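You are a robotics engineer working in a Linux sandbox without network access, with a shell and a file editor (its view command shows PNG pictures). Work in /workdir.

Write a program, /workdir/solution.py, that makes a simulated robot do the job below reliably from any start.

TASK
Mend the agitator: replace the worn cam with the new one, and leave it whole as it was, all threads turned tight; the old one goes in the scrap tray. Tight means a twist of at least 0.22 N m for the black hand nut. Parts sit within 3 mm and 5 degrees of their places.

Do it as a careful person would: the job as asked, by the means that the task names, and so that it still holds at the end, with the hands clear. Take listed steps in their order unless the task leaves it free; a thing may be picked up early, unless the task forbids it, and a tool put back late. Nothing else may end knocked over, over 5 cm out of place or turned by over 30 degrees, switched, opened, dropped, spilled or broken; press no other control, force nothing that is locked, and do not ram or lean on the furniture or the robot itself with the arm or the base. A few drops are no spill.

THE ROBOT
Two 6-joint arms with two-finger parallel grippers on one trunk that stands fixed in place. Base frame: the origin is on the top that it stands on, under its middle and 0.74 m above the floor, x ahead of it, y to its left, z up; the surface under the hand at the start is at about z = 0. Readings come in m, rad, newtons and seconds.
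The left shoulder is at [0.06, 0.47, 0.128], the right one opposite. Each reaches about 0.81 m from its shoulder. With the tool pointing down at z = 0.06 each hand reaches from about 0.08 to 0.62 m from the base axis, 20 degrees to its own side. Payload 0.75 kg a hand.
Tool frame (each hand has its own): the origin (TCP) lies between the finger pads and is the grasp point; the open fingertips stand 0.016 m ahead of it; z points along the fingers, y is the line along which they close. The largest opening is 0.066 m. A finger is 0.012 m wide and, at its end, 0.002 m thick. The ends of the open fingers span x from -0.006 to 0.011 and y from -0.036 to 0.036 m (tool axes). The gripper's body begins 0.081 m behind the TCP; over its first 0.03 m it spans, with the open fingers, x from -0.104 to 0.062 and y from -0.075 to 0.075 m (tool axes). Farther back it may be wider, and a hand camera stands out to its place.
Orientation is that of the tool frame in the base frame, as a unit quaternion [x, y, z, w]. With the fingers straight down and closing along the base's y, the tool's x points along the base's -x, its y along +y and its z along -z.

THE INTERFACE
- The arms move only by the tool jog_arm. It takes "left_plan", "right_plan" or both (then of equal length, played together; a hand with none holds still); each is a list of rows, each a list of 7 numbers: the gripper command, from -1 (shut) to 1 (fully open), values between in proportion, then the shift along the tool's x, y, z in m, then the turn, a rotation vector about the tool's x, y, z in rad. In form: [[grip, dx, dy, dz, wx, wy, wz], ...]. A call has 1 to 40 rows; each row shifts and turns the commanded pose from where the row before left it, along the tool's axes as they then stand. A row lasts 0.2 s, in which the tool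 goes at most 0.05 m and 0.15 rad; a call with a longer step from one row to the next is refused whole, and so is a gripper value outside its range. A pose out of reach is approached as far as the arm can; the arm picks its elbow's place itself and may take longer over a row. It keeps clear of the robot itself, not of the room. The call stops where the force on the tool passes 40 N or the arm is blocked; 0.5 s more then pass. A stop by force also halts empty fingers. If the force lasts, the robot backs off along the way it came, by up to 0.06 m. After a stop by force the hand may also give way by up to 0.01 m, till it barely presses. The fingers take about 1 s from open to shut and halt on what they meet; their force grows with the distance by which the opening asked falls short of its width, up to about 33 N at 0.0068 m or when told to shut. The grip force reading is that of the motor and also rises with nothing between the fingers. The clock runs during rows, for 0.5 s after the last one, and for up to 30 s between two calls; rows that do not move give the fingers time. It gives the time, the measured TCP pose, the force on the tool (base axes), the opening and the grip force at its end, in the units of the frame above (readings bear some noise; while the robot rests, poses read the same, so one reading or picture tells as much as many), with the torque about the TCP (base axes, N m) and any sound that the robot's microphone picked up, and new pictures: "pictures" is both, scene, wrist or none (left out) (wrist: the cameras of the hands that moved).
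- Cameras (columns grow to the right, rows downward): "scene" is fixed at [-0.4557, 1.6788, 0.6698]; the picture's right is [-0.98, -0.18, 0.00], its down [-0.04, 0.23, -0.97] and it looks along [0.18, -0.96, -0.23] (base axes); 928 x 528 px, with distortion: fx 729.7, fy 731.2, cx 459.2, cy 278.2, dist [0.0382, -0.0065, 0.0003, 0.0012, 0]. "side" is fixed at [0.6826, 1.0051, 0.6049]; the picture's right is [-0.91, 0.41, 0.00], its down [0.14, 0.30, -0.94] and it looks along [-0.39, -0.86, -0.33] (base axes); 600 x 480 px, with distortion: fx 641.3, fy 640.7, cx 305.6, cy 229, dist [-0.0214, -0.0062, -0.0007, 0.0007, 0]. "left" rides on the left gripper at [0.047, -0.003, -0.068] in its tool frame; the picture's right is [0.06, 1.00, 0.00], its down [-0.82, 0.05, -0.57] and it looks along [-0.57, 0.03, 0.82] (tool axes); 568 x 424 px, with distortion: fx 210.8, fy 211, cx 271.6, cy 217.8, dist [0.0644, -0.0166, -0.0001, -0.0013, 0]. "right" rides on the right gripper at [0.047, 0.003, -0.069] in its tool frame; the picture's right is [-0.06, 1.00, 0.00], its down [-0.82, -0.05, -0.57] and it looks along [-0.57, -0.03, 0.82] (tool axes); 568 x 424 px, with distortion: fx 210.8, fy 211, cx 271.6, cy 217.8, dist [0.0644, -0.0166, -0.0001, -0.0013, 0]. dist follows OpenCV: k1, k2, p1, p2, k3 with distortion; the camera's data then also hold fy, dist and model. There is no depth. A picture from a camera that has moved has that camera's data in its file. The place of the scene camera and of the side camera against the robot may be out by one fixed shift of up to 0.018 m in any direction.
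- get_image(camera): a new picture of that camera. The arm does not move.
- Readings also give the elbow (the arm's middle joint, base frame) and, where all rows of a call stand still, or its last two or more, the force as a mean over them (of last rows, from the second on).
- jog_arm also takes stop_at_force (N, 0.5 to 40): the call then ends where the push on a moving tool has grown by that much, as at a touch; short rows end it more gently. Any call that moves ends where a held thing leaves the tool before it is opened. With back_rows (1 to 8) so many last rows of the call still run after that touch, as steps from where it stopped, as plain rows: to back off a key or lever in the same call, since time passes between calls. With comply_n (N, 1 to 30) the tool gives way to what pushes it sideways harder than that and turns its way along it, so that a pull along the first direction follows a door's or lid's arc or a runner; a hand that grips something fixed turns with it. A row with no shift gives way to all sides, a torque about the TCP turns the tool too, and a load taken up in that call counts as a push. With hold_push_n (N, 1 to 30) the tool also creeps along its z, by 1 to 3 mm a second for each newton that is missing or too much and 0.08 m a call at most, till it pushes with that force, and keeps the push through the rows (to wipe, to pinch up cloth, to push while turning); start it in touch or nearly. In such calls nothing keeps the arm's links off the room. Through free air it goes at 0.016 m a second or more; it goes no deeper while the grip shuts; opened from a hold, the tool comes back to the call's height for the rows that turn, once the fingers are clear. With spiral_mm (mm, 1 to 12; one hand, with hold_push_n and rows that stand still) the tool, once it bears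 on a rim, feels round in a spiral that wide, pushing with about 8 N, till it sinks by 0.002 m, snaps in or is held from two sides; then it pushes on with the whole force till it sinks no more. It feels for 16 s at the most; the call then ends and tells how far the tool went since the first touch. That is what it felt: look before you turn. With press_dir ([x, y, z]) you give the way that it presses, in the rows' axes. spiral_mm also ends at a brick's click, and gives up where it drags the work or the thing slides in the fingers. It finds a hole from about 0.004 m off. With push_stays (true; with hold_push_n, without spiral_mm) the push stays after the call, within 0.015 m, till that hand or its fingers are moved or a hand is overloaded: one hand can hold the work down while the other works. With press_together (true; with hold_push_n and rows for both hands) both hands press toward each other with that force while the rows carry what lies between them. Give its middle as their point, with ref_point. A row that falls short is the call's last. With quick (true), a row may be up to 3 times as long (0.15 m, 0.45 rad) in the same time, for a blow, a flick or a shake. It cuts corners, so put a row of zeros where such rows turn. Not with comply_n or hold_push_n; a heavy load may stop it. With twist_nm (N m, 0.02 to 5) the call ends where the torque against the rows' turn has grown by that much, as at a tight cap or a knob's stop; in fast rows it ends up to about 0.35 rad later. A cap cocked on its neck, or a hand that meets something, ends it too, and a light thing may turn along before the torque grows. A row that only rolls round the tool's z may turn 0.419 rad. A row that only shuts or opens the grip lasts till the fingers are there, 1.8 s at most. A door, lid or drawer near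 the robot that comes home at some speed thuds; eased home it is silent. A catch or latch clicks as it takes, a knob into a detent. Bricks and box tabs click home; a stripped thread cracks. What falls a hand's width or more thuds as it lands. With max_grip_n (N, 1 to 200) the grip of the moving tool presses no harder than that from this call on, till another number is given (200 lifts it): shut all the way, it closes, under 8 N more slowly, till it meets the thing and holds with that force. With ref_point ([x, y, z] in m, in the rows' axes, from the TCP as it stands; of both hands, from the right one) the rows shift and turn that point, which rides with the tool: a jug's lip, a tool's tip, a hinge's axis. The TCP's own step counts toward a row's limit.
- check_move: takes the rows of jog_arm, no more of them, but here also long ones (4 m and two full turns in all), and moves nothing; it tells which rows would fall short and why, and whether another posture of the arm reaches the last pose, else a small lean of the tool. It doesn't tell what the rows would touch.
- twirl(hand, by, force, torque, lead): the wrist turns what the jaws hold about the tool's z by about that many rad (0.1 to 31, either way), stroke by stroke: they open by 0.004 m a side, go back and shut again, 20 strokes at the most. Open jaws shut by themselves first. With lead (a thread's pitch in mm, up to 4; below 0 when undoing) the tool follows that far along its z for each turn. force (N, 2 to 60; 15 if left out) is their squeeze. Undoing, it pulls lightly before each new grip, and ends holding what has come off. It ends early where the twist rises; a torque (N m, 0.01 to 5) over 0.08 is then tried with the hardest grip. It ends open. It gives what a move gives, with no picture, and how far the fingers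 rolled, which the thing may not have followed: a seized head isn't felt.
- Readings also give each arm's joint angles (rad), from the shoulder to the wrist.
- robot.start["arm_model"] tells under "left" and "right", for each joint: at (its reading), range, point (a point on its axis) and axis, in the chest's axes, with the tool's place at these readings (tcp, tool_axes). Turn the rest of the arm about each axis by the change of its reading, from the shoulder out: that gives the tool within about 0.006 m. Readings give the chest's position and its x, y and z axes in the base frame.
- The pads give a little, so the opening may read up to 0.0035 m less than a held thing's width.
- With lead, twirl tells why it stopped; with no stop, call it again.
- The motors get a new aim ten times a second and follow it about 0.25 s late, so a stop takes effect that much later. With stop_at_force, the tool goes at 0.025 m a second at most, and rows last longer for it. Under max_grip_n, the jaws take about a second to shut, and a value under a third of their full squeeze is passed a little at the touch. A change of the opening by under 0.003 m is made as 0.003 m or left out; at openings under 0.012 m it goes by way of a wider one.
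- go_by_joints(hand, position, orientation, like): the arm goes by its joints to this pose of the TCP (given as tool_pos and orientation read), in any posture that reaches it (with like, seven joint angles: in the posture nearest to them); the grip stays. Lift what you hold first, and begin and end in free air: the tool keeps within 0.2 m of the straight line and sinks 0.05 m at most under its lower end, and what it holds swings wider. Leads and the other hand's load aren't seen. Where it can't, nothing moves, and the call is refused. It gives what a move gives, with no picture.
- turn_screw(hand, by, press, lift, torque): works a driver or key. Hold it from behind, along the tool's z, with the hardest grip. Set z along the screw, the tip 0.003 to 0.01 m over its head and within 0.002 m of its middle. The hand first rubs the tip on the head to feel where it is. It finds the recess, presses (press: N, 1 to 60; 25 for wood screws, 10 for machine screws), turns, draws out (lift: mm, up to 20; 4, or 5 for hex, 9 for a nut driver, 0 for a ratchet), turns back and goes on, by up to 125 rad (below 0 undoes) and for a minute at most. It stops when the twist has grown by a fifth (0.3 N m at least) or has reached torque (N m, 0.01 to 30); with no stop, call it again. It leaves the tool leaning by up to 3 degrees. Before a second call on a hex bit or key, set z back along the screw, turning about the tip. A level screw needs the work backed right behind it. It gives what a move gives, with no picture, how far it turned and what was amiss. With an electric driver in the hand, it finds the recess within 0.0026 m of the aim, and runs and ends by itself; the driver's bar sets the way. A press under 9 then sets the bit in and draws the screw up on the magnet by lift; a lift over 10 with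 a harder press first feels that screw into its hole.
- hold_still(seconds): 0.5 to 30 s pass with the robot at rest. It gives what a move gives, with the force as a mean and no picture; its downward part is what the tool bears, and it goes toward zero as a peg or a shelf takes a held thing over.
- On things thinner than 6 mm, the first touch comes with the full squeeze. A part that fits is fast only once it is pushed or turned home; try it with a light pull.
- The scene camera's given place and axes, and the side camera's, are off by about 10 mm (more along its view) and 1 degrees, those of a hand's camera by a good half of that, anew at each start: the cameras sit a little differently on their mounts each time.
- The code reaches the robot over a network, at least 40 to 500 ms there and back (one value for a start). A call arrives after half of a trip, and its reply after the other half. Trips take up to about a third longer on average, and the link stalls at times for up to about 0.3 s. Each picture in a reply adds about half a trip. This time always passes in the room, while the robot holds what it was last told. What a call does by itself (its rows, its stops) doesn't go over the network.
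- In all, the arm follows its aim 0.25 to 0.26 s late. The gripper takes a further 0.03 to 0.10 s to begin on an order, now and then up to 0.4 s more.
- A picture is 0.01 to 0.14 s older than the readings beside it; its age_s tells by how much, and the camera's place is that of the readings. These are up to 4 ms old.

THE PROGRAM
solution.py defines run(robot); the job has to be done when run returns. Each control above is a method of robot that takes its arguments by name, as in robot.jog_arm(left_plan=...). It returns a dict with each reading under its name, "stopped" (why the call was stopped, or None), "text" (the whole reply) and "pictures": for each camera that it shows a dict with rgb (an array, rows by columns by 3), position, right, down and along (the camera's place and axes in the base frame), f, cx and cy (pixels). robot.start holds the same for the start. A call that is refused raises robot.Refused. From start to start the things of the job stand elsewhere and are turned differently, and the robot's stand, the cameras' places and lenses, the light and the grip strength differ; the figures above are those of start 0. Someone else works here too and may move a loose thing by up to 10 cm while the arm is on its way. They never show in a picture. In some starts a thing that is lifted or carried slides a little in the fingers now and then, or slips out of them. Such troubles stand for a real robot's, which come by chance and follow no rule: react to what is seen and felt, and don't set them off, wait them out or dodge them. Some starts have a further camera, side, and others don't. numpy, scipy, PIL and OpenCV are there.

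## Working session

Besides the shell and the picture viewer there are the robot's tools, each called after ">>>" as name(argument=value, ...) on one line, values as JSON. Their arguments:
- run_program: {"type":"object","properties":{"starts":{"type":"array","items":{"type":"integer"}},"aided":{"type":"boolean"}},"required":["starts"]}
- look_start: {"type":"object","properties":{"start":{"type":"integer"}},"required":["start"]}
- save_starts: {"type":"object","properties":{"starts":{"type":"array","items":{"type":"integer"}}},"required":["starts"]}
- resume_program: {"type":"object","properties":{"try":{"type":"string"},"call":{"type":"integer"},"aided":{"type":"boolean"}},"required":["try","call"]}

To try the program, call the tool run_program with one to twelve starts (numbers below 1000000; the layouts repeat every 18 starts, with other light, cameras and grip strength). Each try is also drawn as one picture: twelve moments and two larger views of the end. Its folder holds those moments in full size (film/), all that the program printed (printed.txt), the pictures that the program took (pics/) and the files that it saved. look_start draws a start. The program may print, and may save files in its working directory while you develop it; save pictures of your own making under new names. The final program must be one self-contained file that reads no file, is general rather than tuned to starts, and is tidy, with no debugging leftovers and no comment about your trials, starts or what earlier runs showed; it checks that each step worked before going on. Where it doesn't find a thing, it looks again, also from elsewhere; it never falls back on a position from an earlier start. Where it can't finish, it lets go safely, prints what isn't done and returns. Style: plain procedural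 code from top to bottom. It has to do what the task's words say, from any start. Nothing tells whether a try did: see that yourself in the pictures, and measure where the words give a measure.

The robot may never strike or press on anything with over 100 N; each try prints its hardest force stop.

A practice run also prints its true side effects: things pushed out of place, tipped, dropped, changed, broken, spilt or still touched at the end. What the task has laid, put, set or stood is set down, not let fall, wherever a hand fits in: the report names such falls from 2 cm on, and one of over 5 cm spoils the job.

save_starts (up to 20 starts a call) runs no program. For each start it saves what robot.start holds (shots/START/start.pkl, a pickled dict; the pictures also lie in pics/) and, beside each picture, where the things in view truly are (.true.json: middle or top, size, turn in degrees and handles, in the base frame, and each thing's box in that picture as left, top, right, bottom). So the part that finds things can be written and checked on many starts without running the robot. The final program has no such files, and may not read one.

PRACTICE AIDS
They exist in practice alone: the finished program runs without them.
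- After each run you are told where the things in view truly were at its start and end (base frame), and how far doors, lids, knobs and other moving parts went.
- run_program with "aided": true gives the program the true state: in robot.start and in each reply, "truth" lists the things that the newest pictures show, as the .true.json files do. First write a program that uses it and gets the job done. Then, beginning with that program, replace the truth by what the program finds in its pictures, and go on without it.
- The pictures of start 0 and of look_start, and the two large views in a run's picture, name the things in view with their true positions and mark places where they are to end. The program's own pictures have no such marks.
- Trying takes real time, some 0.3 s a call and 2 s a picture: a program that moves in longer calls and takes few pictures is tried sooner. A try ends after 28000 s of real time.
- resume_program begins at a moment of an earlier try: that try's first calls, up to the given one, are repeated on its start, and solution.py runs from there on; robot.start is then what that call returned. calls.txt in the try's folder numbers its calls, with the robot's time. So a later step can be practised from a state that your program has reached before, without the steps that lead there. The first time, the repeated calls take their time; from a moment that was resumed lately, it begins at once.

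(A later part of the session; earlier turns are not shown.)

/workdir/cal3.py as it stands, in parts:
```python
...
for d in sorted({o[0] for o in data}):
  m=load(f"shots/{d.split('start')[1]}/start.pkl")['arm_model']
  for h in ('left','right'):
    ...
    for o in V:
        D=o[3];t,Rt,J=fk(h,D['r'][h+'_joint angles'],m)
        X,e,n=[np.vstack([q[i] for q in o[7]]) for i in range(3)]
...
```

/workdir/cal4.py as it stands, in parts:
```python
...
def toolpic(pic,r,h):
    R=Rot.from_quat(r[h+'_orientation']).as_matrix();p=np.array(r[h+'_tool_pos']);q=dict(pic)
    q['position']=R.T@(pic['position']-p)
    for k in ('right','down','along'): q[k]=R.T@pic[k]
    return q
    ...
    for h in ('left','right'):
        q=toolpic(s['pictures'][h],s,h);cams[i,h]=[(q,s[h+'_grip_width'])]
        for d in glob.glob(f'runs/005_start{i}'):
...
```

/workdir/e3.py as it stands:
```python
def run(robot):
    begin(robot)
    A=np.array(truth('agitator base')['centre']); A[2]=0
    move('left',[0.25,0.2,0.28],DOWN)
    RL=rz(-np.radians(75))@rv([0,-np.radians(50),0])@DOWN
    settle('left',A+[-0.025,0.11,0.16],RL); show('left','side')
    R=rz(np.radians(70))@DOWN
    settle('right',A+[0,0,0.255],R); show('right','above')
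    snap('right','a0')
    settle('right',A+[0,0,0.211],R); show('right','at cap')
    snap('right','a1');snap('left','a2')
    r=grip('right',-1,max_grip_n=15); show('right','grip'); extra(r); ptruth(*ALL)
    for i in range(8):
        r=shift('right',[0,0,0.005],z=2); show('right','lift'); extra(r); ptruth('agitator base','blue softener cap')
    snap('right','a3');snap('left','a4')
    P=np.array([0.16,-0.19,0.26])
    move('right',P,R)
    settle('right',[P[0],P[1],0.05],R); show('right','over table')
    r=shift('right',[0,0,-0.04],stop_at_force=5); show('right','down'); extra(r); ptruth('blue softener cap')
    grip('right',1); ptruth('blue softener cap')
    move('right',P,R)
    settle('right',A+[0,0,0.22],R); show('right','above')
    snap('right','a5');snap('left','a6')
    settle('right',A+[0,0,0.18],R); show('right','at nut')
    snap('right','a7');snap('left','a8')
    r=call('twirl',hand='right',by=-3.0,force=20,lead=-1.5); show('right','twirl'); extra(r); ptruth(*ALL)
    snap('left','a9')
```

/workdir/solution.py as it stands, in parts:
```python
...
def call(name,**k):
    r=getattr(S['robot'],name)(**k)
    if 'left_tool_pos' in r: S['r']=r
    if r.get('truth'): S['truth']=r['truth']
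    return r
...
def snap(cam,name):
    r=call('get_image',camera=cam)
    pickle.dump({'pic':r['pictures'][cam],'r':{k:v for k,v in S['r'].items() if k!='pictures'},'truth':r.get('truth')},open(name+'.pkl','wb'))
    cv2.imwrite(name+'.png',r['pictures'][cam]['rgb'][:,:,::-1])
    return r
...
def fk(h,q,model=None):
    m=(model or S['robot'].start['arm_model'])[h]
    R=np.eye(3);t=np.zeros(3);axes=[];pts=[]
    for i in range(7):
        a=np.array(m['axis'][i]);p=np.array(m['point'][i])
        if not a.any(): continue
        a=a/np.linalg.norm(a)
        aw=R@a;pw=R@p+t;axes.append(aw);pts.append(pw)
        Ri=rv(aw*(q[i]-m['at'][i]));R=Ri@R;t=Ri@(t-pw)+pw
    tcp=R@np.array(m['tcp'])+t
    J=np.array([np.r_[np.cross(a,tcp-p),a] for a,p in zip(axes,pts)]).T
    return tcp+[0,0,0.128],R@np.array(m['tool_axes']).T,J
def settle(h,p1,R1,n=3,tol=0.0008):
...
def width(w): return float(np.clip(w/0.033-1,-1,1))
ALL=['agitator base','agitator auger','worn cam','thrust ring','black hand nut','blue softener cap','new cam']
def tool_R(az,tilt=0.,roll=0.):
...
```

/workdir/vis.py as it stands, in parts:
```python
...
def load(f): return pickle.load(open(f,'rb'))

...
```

```bash
cd /workdir
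mkdir -p src; cat > src/a_base.py <<'E'
"""Mend the agitator: strip it down to the worn cam, fit the new cam and build it up again.

Everything is measured with the hand cameras. Their mounts are found from the outline of the
fingers, and the joints' errors from a few views of the agitator. Lengths are in metres.
"""
import cv2
import numpy as np
from scipy.ndimage import map_coordinates
from scipy.optimize import least_squares
from scipy.spatial.transform import Rotation

HANDS = ('left', 'right')
OTHER = {'left': 'right', 'right': 'left'}
SIDE = {'left': 1.0, 'right': -1.0}
UP = np.array([0.0, 0.0, 1.0])
DOWN = np.diag([-1.0, 1.0, -1.0])
TIP = 0.016
OPENING = 0.066

# Three straight edges of a finger's outline, as pairs of points in tool axes, for a shut hand.
FINGER_EDGES = np.array([[[8.80, 2.41, 15.5], [17.00, 20.46, -25.6]],
                         [[6.99, -0.16, 17.0], [-5.44, 0.30, 16.8]],
                         [[-2.21, 0.29, 14.0], [-25.31, 6.71, -48.9]]]) / 1000

DISC_R, DISC_H = 0.09, 0.0033
STUD_TOP = 0.192

# Outer radius, bore radius, height, and the height of the underside when the part is in place.
PARTS = {
    'auger': dict(r=0.026, bore=0.012, h=0.070, seat=0.055),
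    'worn cam': dict(r=0.021, bore=0.012, h=0.022, seat=0.125),
    'new cam': dict(r=0.021, bore=0.012, h=0.022, seat=0.125),
    'ring': dict(r=0.024, bore=0.012, h=0.012, seat=0.147),
    'nut': dict(r=0.017, bore=0.003, h=0.021, seat=0.159),
    'cap': dict(r=0.028, bore=0.0255, h=0.040, seat=0.181),
}

S = {}


# ---------------------------------------------------------------- small geometry

def rot(vector):
    return Rotation.from_rotvec(vector).as_matrix()


def rotvec(matrix):
    return Rotation.from_matrix(matrix).as_rotvec()


def unit(v):
    v = np.asarray(v, float)
    return v / np.maximum(np.linalg.norm(v, axis=-1, keepdims=True), 1e-12)


def wrap(angle, period=2 * np.pi):
    return (angle + period / 2) % period - period / 2


def heading(angle):
    return np.array([np.cos(angle), np.sin(angle), 0.0])


def at_height(point, z):
    return np.array([point[0], point[1], z])


def turn_between(a, b):
    """The smallest rotation that takes direction a to direction b."""
    axis = np.cross(a, b)
    return rot(unit(axis) * np.arctan2(np.linalg.norm(axis), np.dot(a, b)))


def tool_axes(yaw, tilt=0.0):
    """Fingers down, camera looking toward yaw; tilt swings the fingers out that way."""
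    return rot(UP * yaw) @ rot([0.0, -tilt, 0.0]) @ DOWN


def yaw_of(axes):
    return np.arctan2(-axes[0, 1], axes[1, 1])


# ---------------------------------------------------------------- the arms

def shoulder(hand):
    return np.array(S['model'][hand]['point'][1]) + S['chest']


def bearing(hand, point):
    d = np.asarray(point)[:2] - shoulder(hand)[:2]
    return np.arctan2(d[1], d[0])


def forward(hand, q):
    """Tool position, tool axes and Jacobian at the six joint angles q."""
    model = S['model'][hand]
    turn, shift, axes, points = np.eye(3), np.zeros(3), [], []
    for angle, i in zip(q, (0, 1, 3, 4, 5, 6)):
        axis, point = turn @ unit(model['axis'][i]), turn @ model['point'][i] + shift
        step = rot(axis * (angle - model['at'][i]))
        turn, shift = step @ turn, step @ (shift - point) + point
        axes.append(axis)
        points.append(point)
    tcp = turn @ model['tcp'] + shift
    axes = np.array(axes)
    jacobian = np.vstack([np.cross(axes, tcp - np.array(points)).T, axes.T])
    return tcp + S['chest'], turn @ np.array(model['tool_axes']).T, jacobian


def joints(hand):
    return np.delete(S['reply'][hand + '_joint angles'], 2)


def inverse(hand, position, axes):
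    q = joints(hand)
    for _ in range(30):
        p, R, J = forward(hand, q)
        miss = np.r_[position - p, rotvec(axes @ R.T)]
        if np.linalg.norm(miss) < 2e-4:
            break
        step = J.T @ np.linalg.solve(J @ J.T + 1e-4 * np.eye(6), miss)
        q = q + step * min(1.0, 0.3 / np.abs(step).max())
        q[2] = max(q[2], 0.3)
    return q


def arm_error(jacobian, error):
    """Shift and turn from the read pose to the true one: joint offsets, and sag with the lever."""
    offsets = error[:6].copy()
    offsets[1] += error[6] * (jacobian[2, 1] + 0.5)
    offsets[2] += error[7] * (jacobian[2, 2] + 0.3)
    twist = jacobian @ offsets
    return twist[:3], rot(twist[3:])


def read_pose(hand):
    reply = S['reply']
    return np.array(reply[hand + '_tool_pos']), Rotation.from_quat(reply[hand + '_orientation']).as_matrix()


def pose(hand):
    """Where the tool truly is."""
    p, R = read_pose(hand)
    shift, turn = arm_error(forward(hand, joints(hand))[2], S['error'][hand])
    return p + shift, turn @ R


def as_read(hand, position, axes):
    """What the readings will say when the tool is truly at this pose."""
    p, R = position, axes
    for _ in range(2):
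        shift, turn = arm_error(forward(hand, inverse(hand, p, R))[2], S['error'][hand])
        p, R = position - shift, turn.T @ axes
    return p, R


def stretch(hand, position, axes):
    """Distance from the shoulder to the wrist; the arm is straight at 0.606."""
    return np.linalg.norm(position - 0.2 * axes[:, 2] - shoulder(hand))


def tilt_to_reach(hand, position, yaw):
    for tilt in np.radians(np.arange(0, 60, 2)):
        if stretch(hand, position, tool_axes(yaw, tilt)) < 0.583:
            break
    return tilt


def call(name, **arguments):
    reply = getattr(S['robot'], name)(**arguments)
    if 'left_tool_pos' in reply:
        S['reply'] = reply
    dev_call(name, arguments, reply)  # dev
    return reply


def jog(hand, rows, **options):
    rows = [[S['grip'][hand]] + [float(v) for v in row] for row in rows]
    for i in range(0, len(rows), 40):
        reply = call('jog_arm', **{hand + '_plan': rows[i:i + 40]}, **options)
        if reply['stopped']:
            break
    return reply


def rows_between(start, end, step=0.03, least=1):
    (p0, R0), (p1, R1) = start, end
    turn = rotvec(R0.T @ R1)
    n = int(max(least, np.ceil(np.linalg.norm(p1 - p0) / step), np.ceil(np.linalg.norm(turn) / 0.14)))
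    return [np.r_[(R0 @ rot(turn * i / n)).T @ (p1 - p0), turn] / n for i in range(n)]


def move(hand, *poses, step=0.03, **options):
    """Go through true poses in straight lines."""
    rows, last = [], read_pose(hand)
    for position, axes in poses:
        aim = as_read(hand, np.asarray(position, float), axes)
        rows += rows_between(last, aim, step)
        last = aim
    return jog(hand, rows, **options)


def shift(hand, vector, step=0.02, **options):
    p, R = pose(hand)
    return move(hand, (p + vector, R), step=step, **options)


def settle(hand, position, axes, within=0.0006, tries=5, back=UP):
    """Come to a true pose in spite of the joints' friction.

    Each try backs off and returns with the remaining error added, so that every joint always
    arrives from the same side, and from the side that a further move against back needs.
    """
    for attempt in range(tries):
        p, R = pose(hand)
        miss = position - p
        across = miss - back * (miss @ back)
        twist = rotvec(axes @ R.T)
        if attempt and np.linalg.norm(across) < within and abs(miss @ back) < 2.5 * within \
                and np.linalg.norm(twist) < 15 * within:
            return True
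        q = joints(hand)
        p0, R0, J = forward(hand, q)
        away = J.T @ np.linalg.solve(J @ J.T + 1e-4 * np.eye(6), np.r_[0.012 * back, 0, 0, 0])
        least = np.array([0.016, 0.0, 0.05, 0.02, 0.03, 0.03])
        sense = np.where(np.abs(away) > 0.4 * least, np.sign(away), [1, 1, -1, 1, 1, 1])
        away = np.where(np.abs(away) > least, away, sense * least)
        if abs(away[1]) < 0.04:
            away[1] = 0.04 if away[1] > 0.025 else -0.04
        p1, R1, _ = forward(hand, q + away)
        end = p0 + miss, rot(twist) @ R0
        near = end[0] + 0.25 * (p1 - p0), rot(0.25 * rotvec(R1 @ R0.T)) @ end[1]
        far = p1 + miss, rot(twist) @ R1
        rows = rows_between((p0, R0), far, least=2) + rows_between(far, near, least=2)
        jog(hand, rows + rows_between(near, end, least=2) + [np.zeros(6)])
    return False


def set_grip(hand, width, force=None):
    """Open the fingers to a width, or shut them (width 0) with a force."""
    S['grip'][hand] = float(np.clip(2 * width / OPENING - 1, -1, 1))
    options = {} if force is None else {'max_grip_n': force}
    jog(hand, [np.zeros(6)], **options)
    return grip_width(hand)


def grip_width(hand):
    return S['reply'][hand + '_grip_width']


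# ---------------------------------------------------------------- the hand cameras

def project(pic, points):
    X = (points - pic['eye']) @ pic['axes']
    depth = np.maximum(X[..., 2], 1e-4)
    x, y = X[..., 0] / depth, X[..., 1] / depth
    k1, k2, p1, p2, k3 = pic['dist']
    r2 = np.minimum(x * x + y * y, 3.6)
    k = 1 + r2 * (k1 + r2 * (k2 + r2 * k3))
    return np.stack([pic['f'] * (x * k + 2 * p1 * x * y + p2 * (r2 + 2 * x * x)) + pic['cx'],
                     pic['fy'] * (y * k + p1 * (r2 + 2 * y * y) + 2 * p2 * x * y) + pic['cy']], -1)


def rays(pic, pixels):
    pixels = np.asarray(pixels, float)
    x = xd = (pixels[..., 0] - pic['cx']) / pic['f']
    y = yd = (pixels[..., 1] - pic['cy']) / pic['fy']
    k1, k2, p1, p2, k3 = pic['dist']
    for _ in range(8):
        r2 = np.minimum(x * x + y * y, 3.6)
        k = 1 + r2 * (k1 + r2 * (k2 + r2 * k3))
        x, y = (xd - 2 * p1 * x * y - p2 * (r2 + 2 * x * x)) / k, (yd - p1 * (r2 + 2 * y * y) - 2 * p2 * x * y) / k
    return unit(np.stack([x, y, np.ones_like(x)], -1) @ pic['axes'].T)


def on_plane(pic, pixels, z):
    d = rays(pic, pixels)
    return pic['eye'] + d * (z - pic['eye'][2]) / np.minimum(d[..., 2:], -1e-3)


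def given_camera(raw):
    u, _, vt = np.linalg.svd(np.array([raw['right'], raw['down'], raw['along']]).T)
    return np.array(raw['position']), u @ vt


def aim_picture(pic, error=None):
    """Set the picture's true tool and camera pose from the readings and the calibration."""
    hand = pic['hand']
    shift, turn = arm_error(pic['jacobian'], S['error'][hand] if error is None else error)
    p, R = pic['read'][0] + shift, turn @ pic['read'][1]
    pic['tool'] = p, R
    pic['eye'], pic['axes'] = p + R @ S['mount'][hand][0], R @ S['mount'][hand][1]
    return pic


def take_in(hand, raw):
    eye, axes = given_camera(raw)
    offset, turn = S['given mount'][hand]
    R = axes @ turn.T
    pic = {key: raw[key] for key in ('f', 'cx', 'cy')}
    pic.update(hand=hand, fy=raw.get('fy', raw['f']), dist=raw.get('dist', np.zeros(5)),
               rgb=raw['rgb'].astype(np.float32), width=grip_width(hand), read=(eye - R @ offset, R),
               jacobian=forward(hand, joints(hand))[2])
    return aim_picture(pic)


def photo(hand):
    pic = take_in(hand, call('get_image', camera=hand)['pictures'][hand])
    dev_photo(pic)  # dev
    return pic


def in_tool_axes(pic, mount):
    return dict(pic, eye=mount[0], axes=mount[1])


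def finger_edge(width, edge, side, along):
    a, b = FINGER_EDGES[edge]
    return (a + np.outer(along, b - a) + [0, width / 2, 0]) * [1, side, 1]


def finger_mask(pic):
    """True where the hand's own fingers hide the view."""
    if 'fingers' not in pic:
        rows, columns = pic['rgb'].shape[:2]
        view = in_tool_axes(pic, S['mount'][pic['hand']])
        mask = np.zeros((rows, columns), np.uint8)
        for side in (-1, 1):
            rim = np.vstack([finger_edge(pic['width'], 0, side, np.linspace(1, 0, 6)),
                             finger_edge(pic['width'], 2, side, np.linspace(0, 1.15, 8))])
            rim = project(view, rim)
            far = columns / 2 + side * columns
            corners = [[rim[-1, 0], 2 * rows], [far, 2 * rows], [far, rim[0, 1] - 10]]
            cv2.fillPoly(mask, [np.vstack([rim, corners]).round().astype(np.int32)], 1)
        pic['fingers'] = cv2.dilate(mask, np.ones((7, 7))) > 0
    return pic['fingers']


def edge_normals(pic, points, tangents, outward):
    pixels = project(pic, points)
    t = unit(project(pic, points + 1e-4 * tangents) - pixels)
    normals = np.stack([t[:, 1], -t[:, 0]], 1)
    inward = ((project(pic, points + 1e-4 * outward) - pixels) * normals).sum(1) < 0
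    return pixels, np.where(inward[:, None], -normals, normals)


def find_edges(image, pixels, normals, reach):
    """Along each normal, the place where the image falls off most steeply, and by how much."""
    s = np.arange(-reach - 1, reach + 1.01, 0.5)
    t = np.stack([-normals[:, 1], normals[:, 0]], 1)
    profile = 0
    for offset in (-1, 0, 1):
        P = (pixels + offset * t)[:, None] + s[None, :, None] * normals[:, None]
        profile = profile + map_coordinates(image, [P[..., 1], P[..., 0]], order=1, mode='nearest') / 3
    fall, s = profile[:, :-4] - profile[:, 4:], s[2:-2]
    k = np.clip(np.argmax(fall * (1 - 0.3 * (s / reach) ** 2), 1), 1, len(s) - 2)
    a, b, c = (fall[np.arange(len(k)), k + j] for j in (-1, 0, 1))
    place = s[k] + 0.5 * np.clip(0.5 * (a - c) / np.minimum(a - 2 * b + c, -1e-6), -1, 1)
    return pixels + place[:, None] * normals, b


def inside(pic, pixels, margin=3):
    rows, columns = pic['rgb'].shape[:2]
    return ((pixels >= margin) & (pixels <= np.array([columns, rows]) - 1 - margin)).all(-1)


def lookup(image, pixels):
    ij = np.clip(np.round(pixels), 0, np.array(image.shape[1::-1]) - 1).astype(int)
    return image[ij[..., 1], ij[..., 0]]


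def calibrate_mount(hand, pics):
    """Find where the camera truly sits on the hand from the outline of the open fingers."""
    offset, turn = S['given mount'][hand]
    darkness = [-100 * np.log(pic['rgb'].mean(2) + 15) for pic in pics]
    spread = np.array([0.005, 0.005, 0.006, 0.008, 0.008, 0.008])
    x = np.zeros(6)

    def mount(x):
        return offset + x[:3], rot(x[3:]) @ turn

    for reach in (30, 22, 14, 8, 4, 2):
        seen = []
        for pic, image in zip(pics, darkness):
            view = in_tool_axes(pic, mount(x))
            for side in (-1, 1):
                for edge, along in enumerate((np.linspace(0.08, 1, 22), np.linspace(0.25, 0.75, 5),
                                              np.linspace(0.05, 1, 30))):
                    X = finger_edge(pic['width'], edge, side, along)
                    outward = np.array([1, 0, 0.3] if edge == 0 else [0, -side, 0])
                    pixels, normals = edge_normals(view, X, unit(X[-1] - X[0]), outward)
                    found, strength = find_edges(image, pixels, normals, reach)
                    good = (strength > 25) & inside(pic, found)
                    seen.append((X[good], found[good], normals[good]))
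        X, found, normals = (np.vstack(column) for column in zip(*seen))

        def misfit(x):
            off = ((project(in_tool_axes(pics[0], mount(x)), X) - found) * normals).sum(1)
            return np.r_[off, 0.3 * x / spread]

        fit = least_squares(misfit, x, loss='cauchy', f_scale=max(0.3, reach / 6), x_scale=spread)
        x = fit.x
    S['mount'][hand] = mount(x)
    note('mount', hand, x[:3] * 1e3, np.degrees(x[3:]), np.median(np.abs(fit.fun)), len(X))  # dev
    return np.median(np.abs(fit.fun)) < 0.6


def begin(robot):
    start = robot.start
    S.clear()
    S.update(robot=robot, reply=start, model=start['arm_model'], chest=np.array(start['chest position']))
    S.update({key: {} for key in ('grip', 'error', 'given mount', 'mount')})
    for hand in HANDS:
        p, R = read_pose(hand)
        eye, axes = given_camera(start['pictures'][hand])
        S['grip'][hand] = 1.0
        S['error'][hand] = np.zeros(8)
        S['given mount'][hand] = S['mount'][hand] = R.T @ (eye - p), R.T @ axes


E
cat > src/b_fit.py <<'E'
# ---------------------------------------------------------------- fitting round things to a picture

def channel(pic, name):
    """An image in which the named colour is bright."""
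    if name not in pic:
        red, green, blue = np.moveaxis(pic['rgb'], 2, 0)
        pic[name] = {'white': lambda: blue - 0.5 * red,
                     'blue': lambda: blue - red,
                     'green': lambda: green - (red + blue) / 2,
                     'light': lambda: (red + green + blue) / 3,
                     'dark': lambda: -(red + green + blue) / 3}[name]()
    return pic[name]


def hidden(eye, points, solids):
    """Which points are hidden from the eye by upright cylinders (radius, foot, top) on the axis."""
    d = eye - points
    a = (d[:, :2] ** 2).sum(1) + 1e-12
    b = (points[:, :2] * d[:, :2]).sum(1)
    c = (points[:, :2] ** 2).sum(1)
    rise = np.where(np.abs(d[:, 2]) < 1e-9, 1e-9, d[:, 2])
    out = np.zeros(len(points), bool)
    for r, foot, top in solids:
        square = b * b - a * (c - r * r)
        root = np.sqrt(np.maximum(square, 0))
        t0, t1 = (foot - points[:, 2]) / rise, (top - points[:, 2]) / rise
        enter = np.maximum(np.maximum((-b - root) / a, np.minimum(t0, t1)), 0)
        leave = np.minimum(np.minimum((-b + root) / a, np.maximum(t0, t1)), 1)
        out |= (square > 0) & (leave > enter)
    return out


def circle(r, z, n=72):
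    """Points, tangents and outward directions of a level circle."""
    t = (np.arange(n) + 0.5) * 2 * np.pi / n
    out = np.stack([np.cos(t), np.sin(t), 0 * t], 1)
    return r * out + z * UP, np.cross(UP, out), out


def outline(eye, r, foot, top, n=72, sides=8):
    """The same for the silhouette of an upright cylinder."""
    X, T, out = circle(r, 0.0, n)
    facing = out @ eye > r
    upper = ~facing if eye[2] > top else facing
    lower = ~facing if eye[2] < foot else facing
    pieces = [(X[upper] + top * UP, T[upper], out[upper] + UP), (X[lower] + foot * UP, T[lower], out[lower] - UP)]
    distance = np.hypot(eye[0], eye[1])
    if sides and distance > 1.05 * r:
        z = foot + (top - foot) * (np.arange(sides) + 0.5) / sides
        for sense in (-1, 1):
            u = heading(np.arctan2(eye[1], eye[0]) + sense * np.arccos(r / distance))
            pieces.append((r * u + np.outer(z, UP), np.tile(UP, (sides, 1)), np.tile(u, (sides, 1))))
    return tuple(np.vstack(column) for column in zip(*pieces))


def only(edge, keep):
    return tuple(column[keep] for column in edge)


def gather_edges(pic, shape, position, axes, reach, cover=None):
    """Model points of a shape that should be in view, with the edges found near them."""
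    seen = []
    for colour, edge in shape(axes.T @ (pic['eye'] - position), reach):
        X, T, out = edge
        world = X @ axes.T + position
        pixels, normals = edge_normals(pic, world, T @ axes.T, out @ axes.T)
        free = inside(pic, pixels) & ~lookup(finger_mask(pic), pixels)
        if cover is not None:
            free &= ~cover(world)
        found, strength = find_edges(channel(pic, colour), pixels[free], normals[free], reach)
        seen.append((X[free], found, normals[free], (strength > 6) & inside(pic, found, 2)))
    return tuple(np.concatenate(column) for column in zip(*seen))


def fit_shape(pic, shape, position, axes=np.eye(3), spread=(0.02, 0.02, 0.002, 0.005, 0.005),
              reaches=(8, 4, 2), cover=None):
    """Fit place and lean of a round thing. spread tells how far each may be from the guess."""
    spread, x = np.array(spread), np.zeros(5)

    def placed(x):
        return position + axes @ x[:3], axes @ rot([x[3], x[4], 0])

    for reach in reaches:
        X, found, normals, good = gather_edges(pic, shape, *placed(x), reach, cover)
        expected = len(X)
        X, found, normals = X[good], found[good], normals[good]
        if len(X) < 12:
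            return dict(position=position, axes=axes, share=0.0, count=0)
        scale = max(0.35, reach / 8)

        def off(x):
            p, R = placed(x)
            return ((project(pic, X @ R.T + p) - found) * normals).sum(1)

        for _ in range(8):
            r = off(x)
            J = np.array([(off(x + 1e-6 * e) - r) / 1e-6 for e in np.eye(5)]).T
            weight = 0.1 / (scale ** 2 + r ** 2)
            x = x - np.linalg.solve(J.T @ (weight[:, None] * J) + np.diag(spread ** -2.0),
                                    J.T @ (weight * r) + x / spread ** 2)
    close = np.abs(off(x)) < 0.8
    p, R = placed(x)
    fit = dict(position=p, axes=R, share=close.sum() / expected, count=int(close.sum()), edges=(X, found, normals))
    dev_fit(pic, shape, fit)  # dev
    return fit


def cap_edges(eye, foot, reach):
    cap = PARTS['cap']
    top = foot + cap['h']
    edges = [('blue', outline(eye, cap['r'], foot, top))]
    if reach <= 4 and eye[2] - top > 0.45 * np.hypot(eye[0], eye[1]):
        edges.append(('dark', circle(cap['bore'], top)))
    return edges


def disc_edges(eye, stack_top):
    rim = outline(eye, DISC_R, 0.0, DISC_H, 120, 0)
    solids = [(0.031, 0.05, stack_top + 0.002), (0.04, 0.006, 0.05), (0.086, 0.008, 0.03 if eye[2] < 0.2 else 0.009)]
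    return [('white', only(rim, ~hidden(eye, rim[0], solids)))]


def whole_agitator(eye, reach):
    return disc_edges(eye, 0.221) + cap_edges(eye, PARTS['cap']['seat'], reach)


def blobs(mask, least):
    count, labels, stats, centres = cv2.connectedComponentsWithStats(mask.astype(np.uint8))
    order = sorted(range(1, count), key=lambda i: -stats[i, 4])
    return [(centres[i], stats[i, 4], labels == i) for i in order[:8] if stats[i, 4] >= least]


def on_bench(point):
    return 0.03 < point[0] < 0.5 and abs(point[1]) < 0.45


def find_agitator(pic):
    """The whole agitator, found by its blue cap and proved by the outlines of cap and foot."""
    smooth = cv2.blur(pic['rgb'], (3, 3))
    blue = (smooth[..., 2] > 1.3 * smooth[..., 0] + 8) & (smooth[..., 2] > smooth[..., 1])
    best = None
    for centre, area, _ in blobs(blue & ~finger_mask(pic), 150):
        guess = at_height(on_plane(pic, centre, 0.205), 0.0)
        if not on_bench(guess):
            continue
        fit = fit_shape(pic, whole_agitator, guess, spread=(0.05, 0.05, 0.02, 0.06, 0.06), reaches=(25, 16, 8, 4, 2))
        if fit['share'] > 0.55 and fit['count'] > 70 and (best is None or fit['count'] > best['count']):
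            best = fit
    return best


def calibrate_arm(hand, views):
    """Find the joints' errors that make the agitator stand upright, on the table, at one place."""
    spread = np.array([0.02, 0.015, 0.02, 0.035, 0.035, 0.03, 0.02, 0.03])
    usual = np.array([0, 0, 0.01, 0, -0.025, 0, -0.01, 0.03])

    def misfit(x):
        out = []
        for pic, fit in views:
            X, found, normals = fit['edges']
            out.append(((project(aim_picture(pic, x[:8]), X + [x[8], x[9], 0]) - found) * normals).sum(1))
        return np.r_[np.concatenate(out), 3 * (x[:8] - usual) / spread]

    guess = np.r_[usual, views[-1][1]['position'][:2]]
    result = least_squares(misfit, guess, loss='soft_l1', x_scale=0.01)
    S['error'][hand] = result.x[:8]
    ends = np.cumsum([len(fit['edges'][0]) for _, fit in views])
    worst = max(np.median(np.abs(r)) for r in np.split(result.fun, ends)[:-1])
    note('arm', hand, np.degrees(result.x[:6]), result.x[6:8], 'at', result.x[8:] * 1e3, 'worst', worst)  # dev
    return at_height(result.x[8:], 0.0), worst


E
cat > src/dev.py <<'E'
import pickle, os, time
np.set_printoptions(precision=2, suppress=True, linewidth=250)
DEV = dict(calls=0, pics=0, truth={}, on=True)
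def note(*a):
    s = ' '.join(f'{x:.3f}' if isinstance(x, (float, np.floating)) else str(x) for x in a)
    if DEV.get('offline'): print(s); return
    with open('dbg.txt', 'a') as f: f.write(f"[{DEV['calls']} {S['reply']['clock']:.0f}s] {s}\n")
def dev_call(name, arguments, reply):
    DEV['calls'] += 1
    for t in reply.get('truth') or []:
        if 'centre' in t: DEV['truth'][t['name']] = t
    ex = [l for l in reply['text'].split('\n') if not l.startswith(('left', 'right', 'chest', 'clock', 'taken', 'stops so far'))]
    if ex: note('   >>', name, {k: v for k, v in arguments.items() if 'plan' not in k}, ex)
def dev_photo(pic):
    DEV['pics'] += 1; pic['n'] = DEV['pics']
    d = {k: v for k, v in pic.items()}; d['rgb'] = pic['rgb'].astype(np.uint8)
    d['S'] = {k: v for k, v in S.items() if k not in ('robot', 'reply')}; d['truth'] = dict(DEV['truth'])
    d['reply'] = {k: v for k, v in S['reply'].items() if k not in ('pictures',)}
    d['calls'] = DEV['calls']
    pickle.dump(d, open(f"p{pic['n']:03d}.pkl", 'wb'))
def dev_fit(pic, shape, fit):
    if DEV.get('offline'): DEV.setdefault('fits', []).append((pic, fit)); return
    if 'n' in pic:
        X, found, normals = fit['edges']
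        with open(f"p{pic['n']:03d}.fit", 'ab') as f: pickle.dump((project(pic, X @ fit['axes'].T + fit['position']), found), f)
NAMES = {'base': 'agitator base', 'auger': 'agitator auger', 'worn cam': 'worn cam', 'new cam': 'new cam', 'ring': 'thrust ring', 'nut': 'black hand nut', 'cap': 'blue softener cap', 'scrap': 'scrap tray'}
def tr(*names):
    out = []
    for n in names:
        t = DEV['truth'].get(NAMES[n])
        if t: out.append(f"{n}:{[round(v*1000) for v in t['centre']]} y{t['yaw']:.0f} t{t['tilt']}")
    return ' | '.join(out)
def show(h, tag='', *names):
    r = S['reply']; p, R = pose(h)
    note(tag, h, p * 1e3, 'z', np.degrees(R[:2, 2]), 'yaw', np.degrees(yaw_of(R)), 'F', r[h + '_force'], 'Tz', r[h + '_torque'][2], 'w', r[h + '_grip_width'] * 1e3, r[h + '_grasp_force'], tr(*names))
def save_state(name='state'):
    pickle.dump(({k: v for k, v in S.items() if k not in ('robot', 'reply')}, DEV), open(f"{name}_{DEV['calls']}.pkl", 'wb'))
def load_state(robot, f):
    s, d = pickle.load(open(f, 'rb')); S.clear(); S.update(s); S.update(robot=robot, reply=robot.start); DEV.update(d)
E
cat > src/c_survey.py <<'E'
# ---------------------------------------------------------------- first look and calibration

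def rest_pose(hand):
    position = np.array([0.17, 0.29 * SIDE[hand], 0.29])
    return position, tool_axes(bearing(hand, position))


def view_pose(hand, point, distance, z, tilt=0.0):
    """A pose that looks at a point from a distance before it, on the line from the shoulder."""
    yaw = bearing(hand, point)
    position = at_height(point, z) - distance * heading(yaw)
    return position, tool_axes(yaw, max(tilt, tilt_to_reach(hand, position, yaw)))


def look_for_agitator(hand):
    for x, y in ((0.22, 0.0), (0.22, -0.12), (0.22, 0.12), (0.34, 0.0), (0.14, 0.0)):
        move(hand, view_pose(hand, (x, y), 0.22, 0.3, np.radians(15)))
        pic = photo(hand)
        S['open pics'][hand].append(pic)
        fit = find_agitator(pic)
        if fit:
            return at_height(fit['position'] + 0.2 * fit['axes'][:, 2], 0.0)
    return None


def calibrate(hand):
    """Calibrate one arm and its camera on the agitator; gives the agitator's place."""
    for _ in range(3):
        place = look_for_agitator(hand)
        if place is None or not calibrate_mount(hand, S['open pics'][hand][-3:]):
            continue
        views = []
        for distance, z, tilt in ((0.18, 0.27, 0), (0.2, 0.14, 18), (0.11, 0.23, 10), (0.05, 0.275, 0)):
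            move(hand, view_pose(hand, place, distance, z, np.radians(tilt)))
            pic = photo(hand)
            fit = find_agitator(pic)
            if fit is None:
                break
            views.append((pic, fit))
            place, worst = calibrate_arm(hand, views)
            if worst > 1.0:
                break
        else:
            S['open pics'][hand] += [pic for pic, _ in views]
            calibrate_mount(hand, S['open pics'][hand][-6:])
            return calibrate_arm(hand, views)[0]
        S['error'][hand] = np.zeros(8)
        p, R = pose(hand)
        move(hand, (at_height(p, 0.29), R))
    return None


E
cat > e5.py <<'E'
def run(robot):
    begin(robot)
    S['open pics']={h:[take_in(h,robot.start['pictures'][h])] for h in HANDS}
    for h in HANDS: move(h,rest_pose(h))
    for h in HANDS:
        A=calibrate(h); note('AGITATOR',h,A*1e3,tr('base'))
        for z,d in ((0.25,0.0),(0.06,0.17)):
            p,R=view_pose(h,A,d,z)
            if d: move(h,view_pose(h,A,d,0.27))
            move(h,(p,R))
            for k in range(4):
                settle(h,p,R,tries=1); pp,RR=pose(h); note(' settle',(pp-p)*1e3,np.degrees(rotvec(RR@R.T)))
            if not d:
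                f=find_agitator(photo(h)); note(' seen',(f['position']+.2*f['axes'][:,2]-A-.2*UP)*1e3,np.degrees(f['axes'][:2,2]),f['share'])
            for k in range(3):
                shift(h,-0.004*UP) if 0 else jog(h,[np.r_[R.T@(-0.003*UP),0,0,0]]); pp,RR=pose(h); note('   down',(pp-p)*1e3,np.degrees(rotvec(RR@R.T)))
        move(h,view_pose(h,A,0.17,0.27),rest_pose(h))
E
cat > mk.sh <<'E'
#!/bin/bash
# mk.sh script.py : dev build
cd /workdir; cat src/[a-y]_*.py src/dev.py $1 > solution.py; python3 -m py_compile solution.py
E
chmod +x mk.sh; ./mk.sh e5.py
```

```text
(no output)
```

>>> run_program(starts=[0,5], aided=true)

```text
start 0: the program crashed; ended at 23 s after 23 calls; force stops 0; side effects: none; picture: runs/006_start0/film.png
truly, at the start (base frame, m): agitator base middle [0.218, -0.028, 0.096], turned -53.0 degrees; agitator auger middle [0.218, -0.028, 0.09], turned -53.0 degrees; new cam middle [0.295, 0.285, 0.016], turned -90.0 degrees; thrust ring middle [0.218, -0.028, 0.153], turned -53.0 degrees; black hand nut middle [0.218, -0.028, 0.169], turned -53.0 degrees; blue softener cap middle [0.218, -0.028, 0.201], turned -53.0 degrees; worn cam middle [0.218, -0.028, 0.136], turned -53.0 degrees; scrap tray top [0.308, -0.278, 0.005], turned -115.0 degrees; scrap tray middle [0.308, -0.278, 0.015], turned -115.0 degrees; agitator leaflet middle [0.53, -0.021, 0.133], turned -95.0 degrees; spares tray middle [0.315, 0.24, 0.007], turned -90.0 degrees
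truly, at the end (base frame, m): agitator base middle [0.218, -0.028, 0.096], turned -53.0 degrees; agitator auger middle [0.218, -0.028, 0.09], turned -53.0 degrees; new cam middle [0.295, 0.285, 0.016], turned -90.0 degrees; thrust ring middle [0.218, -0.028, 0.153], turned -53.0 degrees; black hand nut middle [0.218, -0.028, 0.169], turned -53.0 degrees; blue softener cap middle [0.218, -0.028, 0.201], turned -53.0 degrees; worn cam middle [0.218, -0.028, 0.136], turned -53.0 degrees; scrap tray top [0.308, -0.278, 0.005], turned -115.0 degrees; scrap tray middle [0.308, -0.278, 0.015], turned -115.0 degrees; spares tray middle [0.315, 0.24, 0.007], turned -90.0 degrees
Traceback (most recent call last):
  File "solution.py", line 689, in run
    A=calibrate(h); note('AGITATOR',h,A*1e3,tr('base'))
                                      ~^~~~
TypeError: unsupported operand type(s) for *: 'NoneType' and 'float'

start 5: the program crashed; ended at 31 s after 23 calls; force stops 0; side effects: none; picture: runs/006_start5/film.png
truly, at the start (base frame, m): agitator base middle [0.18, -0.115, 0.096], turned -80.0 degrees; agitator auger middle [0.18, -0.115, 0.09], turned -80.0 degrees; new cam middle [0.245, 0.235, 0.016], turned -90.0 degrees; thrust ring middle [0.18, -0.115, 0.153], turned -80.0 degrees; black hand nut middle [0.18, -0.115, 0.169], turned -80.0 degrees; blue softener cap middle [0.18, -0.115, 0.201], turned -80.0 degrees; worn cam middle [0.18, -0.115, 0.136], turned -80.0 degrees; scrap tray top [0.263, -0.328, 0.005], turned -93.0 degrees; scrap tray middle [0.263, -0.328, 0.015], turned -93.0 degrees; spares tray middle [0.265, 0.19, 0.007], turned -90.0 degrees; agitator leaflet middle [0.479, -0.036, 0.133], turned -95.0 degrees
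truly, at the end (base frame, m): agitator base middle [0.18, -0.115, 0.096], turned -80.0 degrees; agitator auger middle [0.18, -0.115, 0.09], turned -80.0 degrees; new cam middle [0.245, 0.235, 0.016], turned -90.0 degrees; thrust ring middle [0.18, -0.115, 0.153], turned -80.0 degrees; black hand nut middle [0.18, -0.115, 0.169], turned -80.0 degrees; blue softener cap middle [0.18, -0.115, 0.201], turned -80.0 degrees; worn cam middle [0.18, -0.115, 0.136], turned -80.0 degrees; scrap tray top [0.263, -0.328, 0.005], turned -93.0 degrees; scrap tray middle [0.263, -0.328, 0.015], turned -93.0 degrees; spares tray middle [0.265, 0.19, 0.007], turned -90.0 degrees; agitator leaflet middle [0.479, -0.036, 0.133], turned -95.0 degrees
Traceback (most recent call last):
  File "solution.py", line 689, in run
    A=calibrate(h); note('AGITATOR',h,A*1e3,tr('base'))
                                      ~^~~~
TypeError: unsupported operand type(s) for *: 'NoneType' and 'float'
```

```bash
cd /workdir; for d in runs/006*; do echo $d; cat $d/dbg.txt; done
```

```text
runs/006_start0
[4 6s] mount left [-3.18 -4.02  6.1 ] [0.53 0.56 0.29] 0.096 207
[6 7s] arm left [ 0.   -0.31  0.01 -0.37 -0.63 -0.01] [-0.01  0.03] at [222.08 -27.1 ] worst 0.231
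[11 12s] mount left [-3.21 -4.04  6.1 ] [0.52 0.58 0.27] 0.095 301
[13 13s] arm left [ 0.   -0.34 -0.06 -0.38 -0.48 -0.  ] [-0.01  0.03] at [221.97 -26.65] worst 0.292
[18 18s] mount left [-3.26 -4.12  6.1 ] [0.49 0.62 0.24] 0.079 287
[20 20s] arm left [ 0.   -0.33 -0.02 -0.36 -0.7  -0.  ] [-0.01  0.03] at [222.26 -27.  ] worst 0.208
runs/006_start5
[4 6s] mount left [-3.27  3.84 -2.23] [-0.59 -0.05 -0.2 ] 0.101 211
[6 9s] arm left [-0.   -0.41  0.09  0.98 -1.45  0.01] [-0.01  0.03] at [ 185.28 -116.17] worst 0.149
[11 15s] mount left [-3.27  3.83 -2.2 ] [-0.57 -0.05 -0.21] 0.101 316
[13 17s] arm left [-0.   -0.42  0.09  0.98 -1.42  0.  ] [-0.01  0.03] at [ 185.22 -116.03] worst 0.182
[18 24s] mount left [-3.28  3.81 -2.16] [-0.55 -0.05 -0.23] 0.077 312
[20 26s] arm left [-0.   -0.42  0.09  0.91 -1.4   0.  ] [-0.01  0.03] at [ 185.42 -116.08] worst 0.156
```

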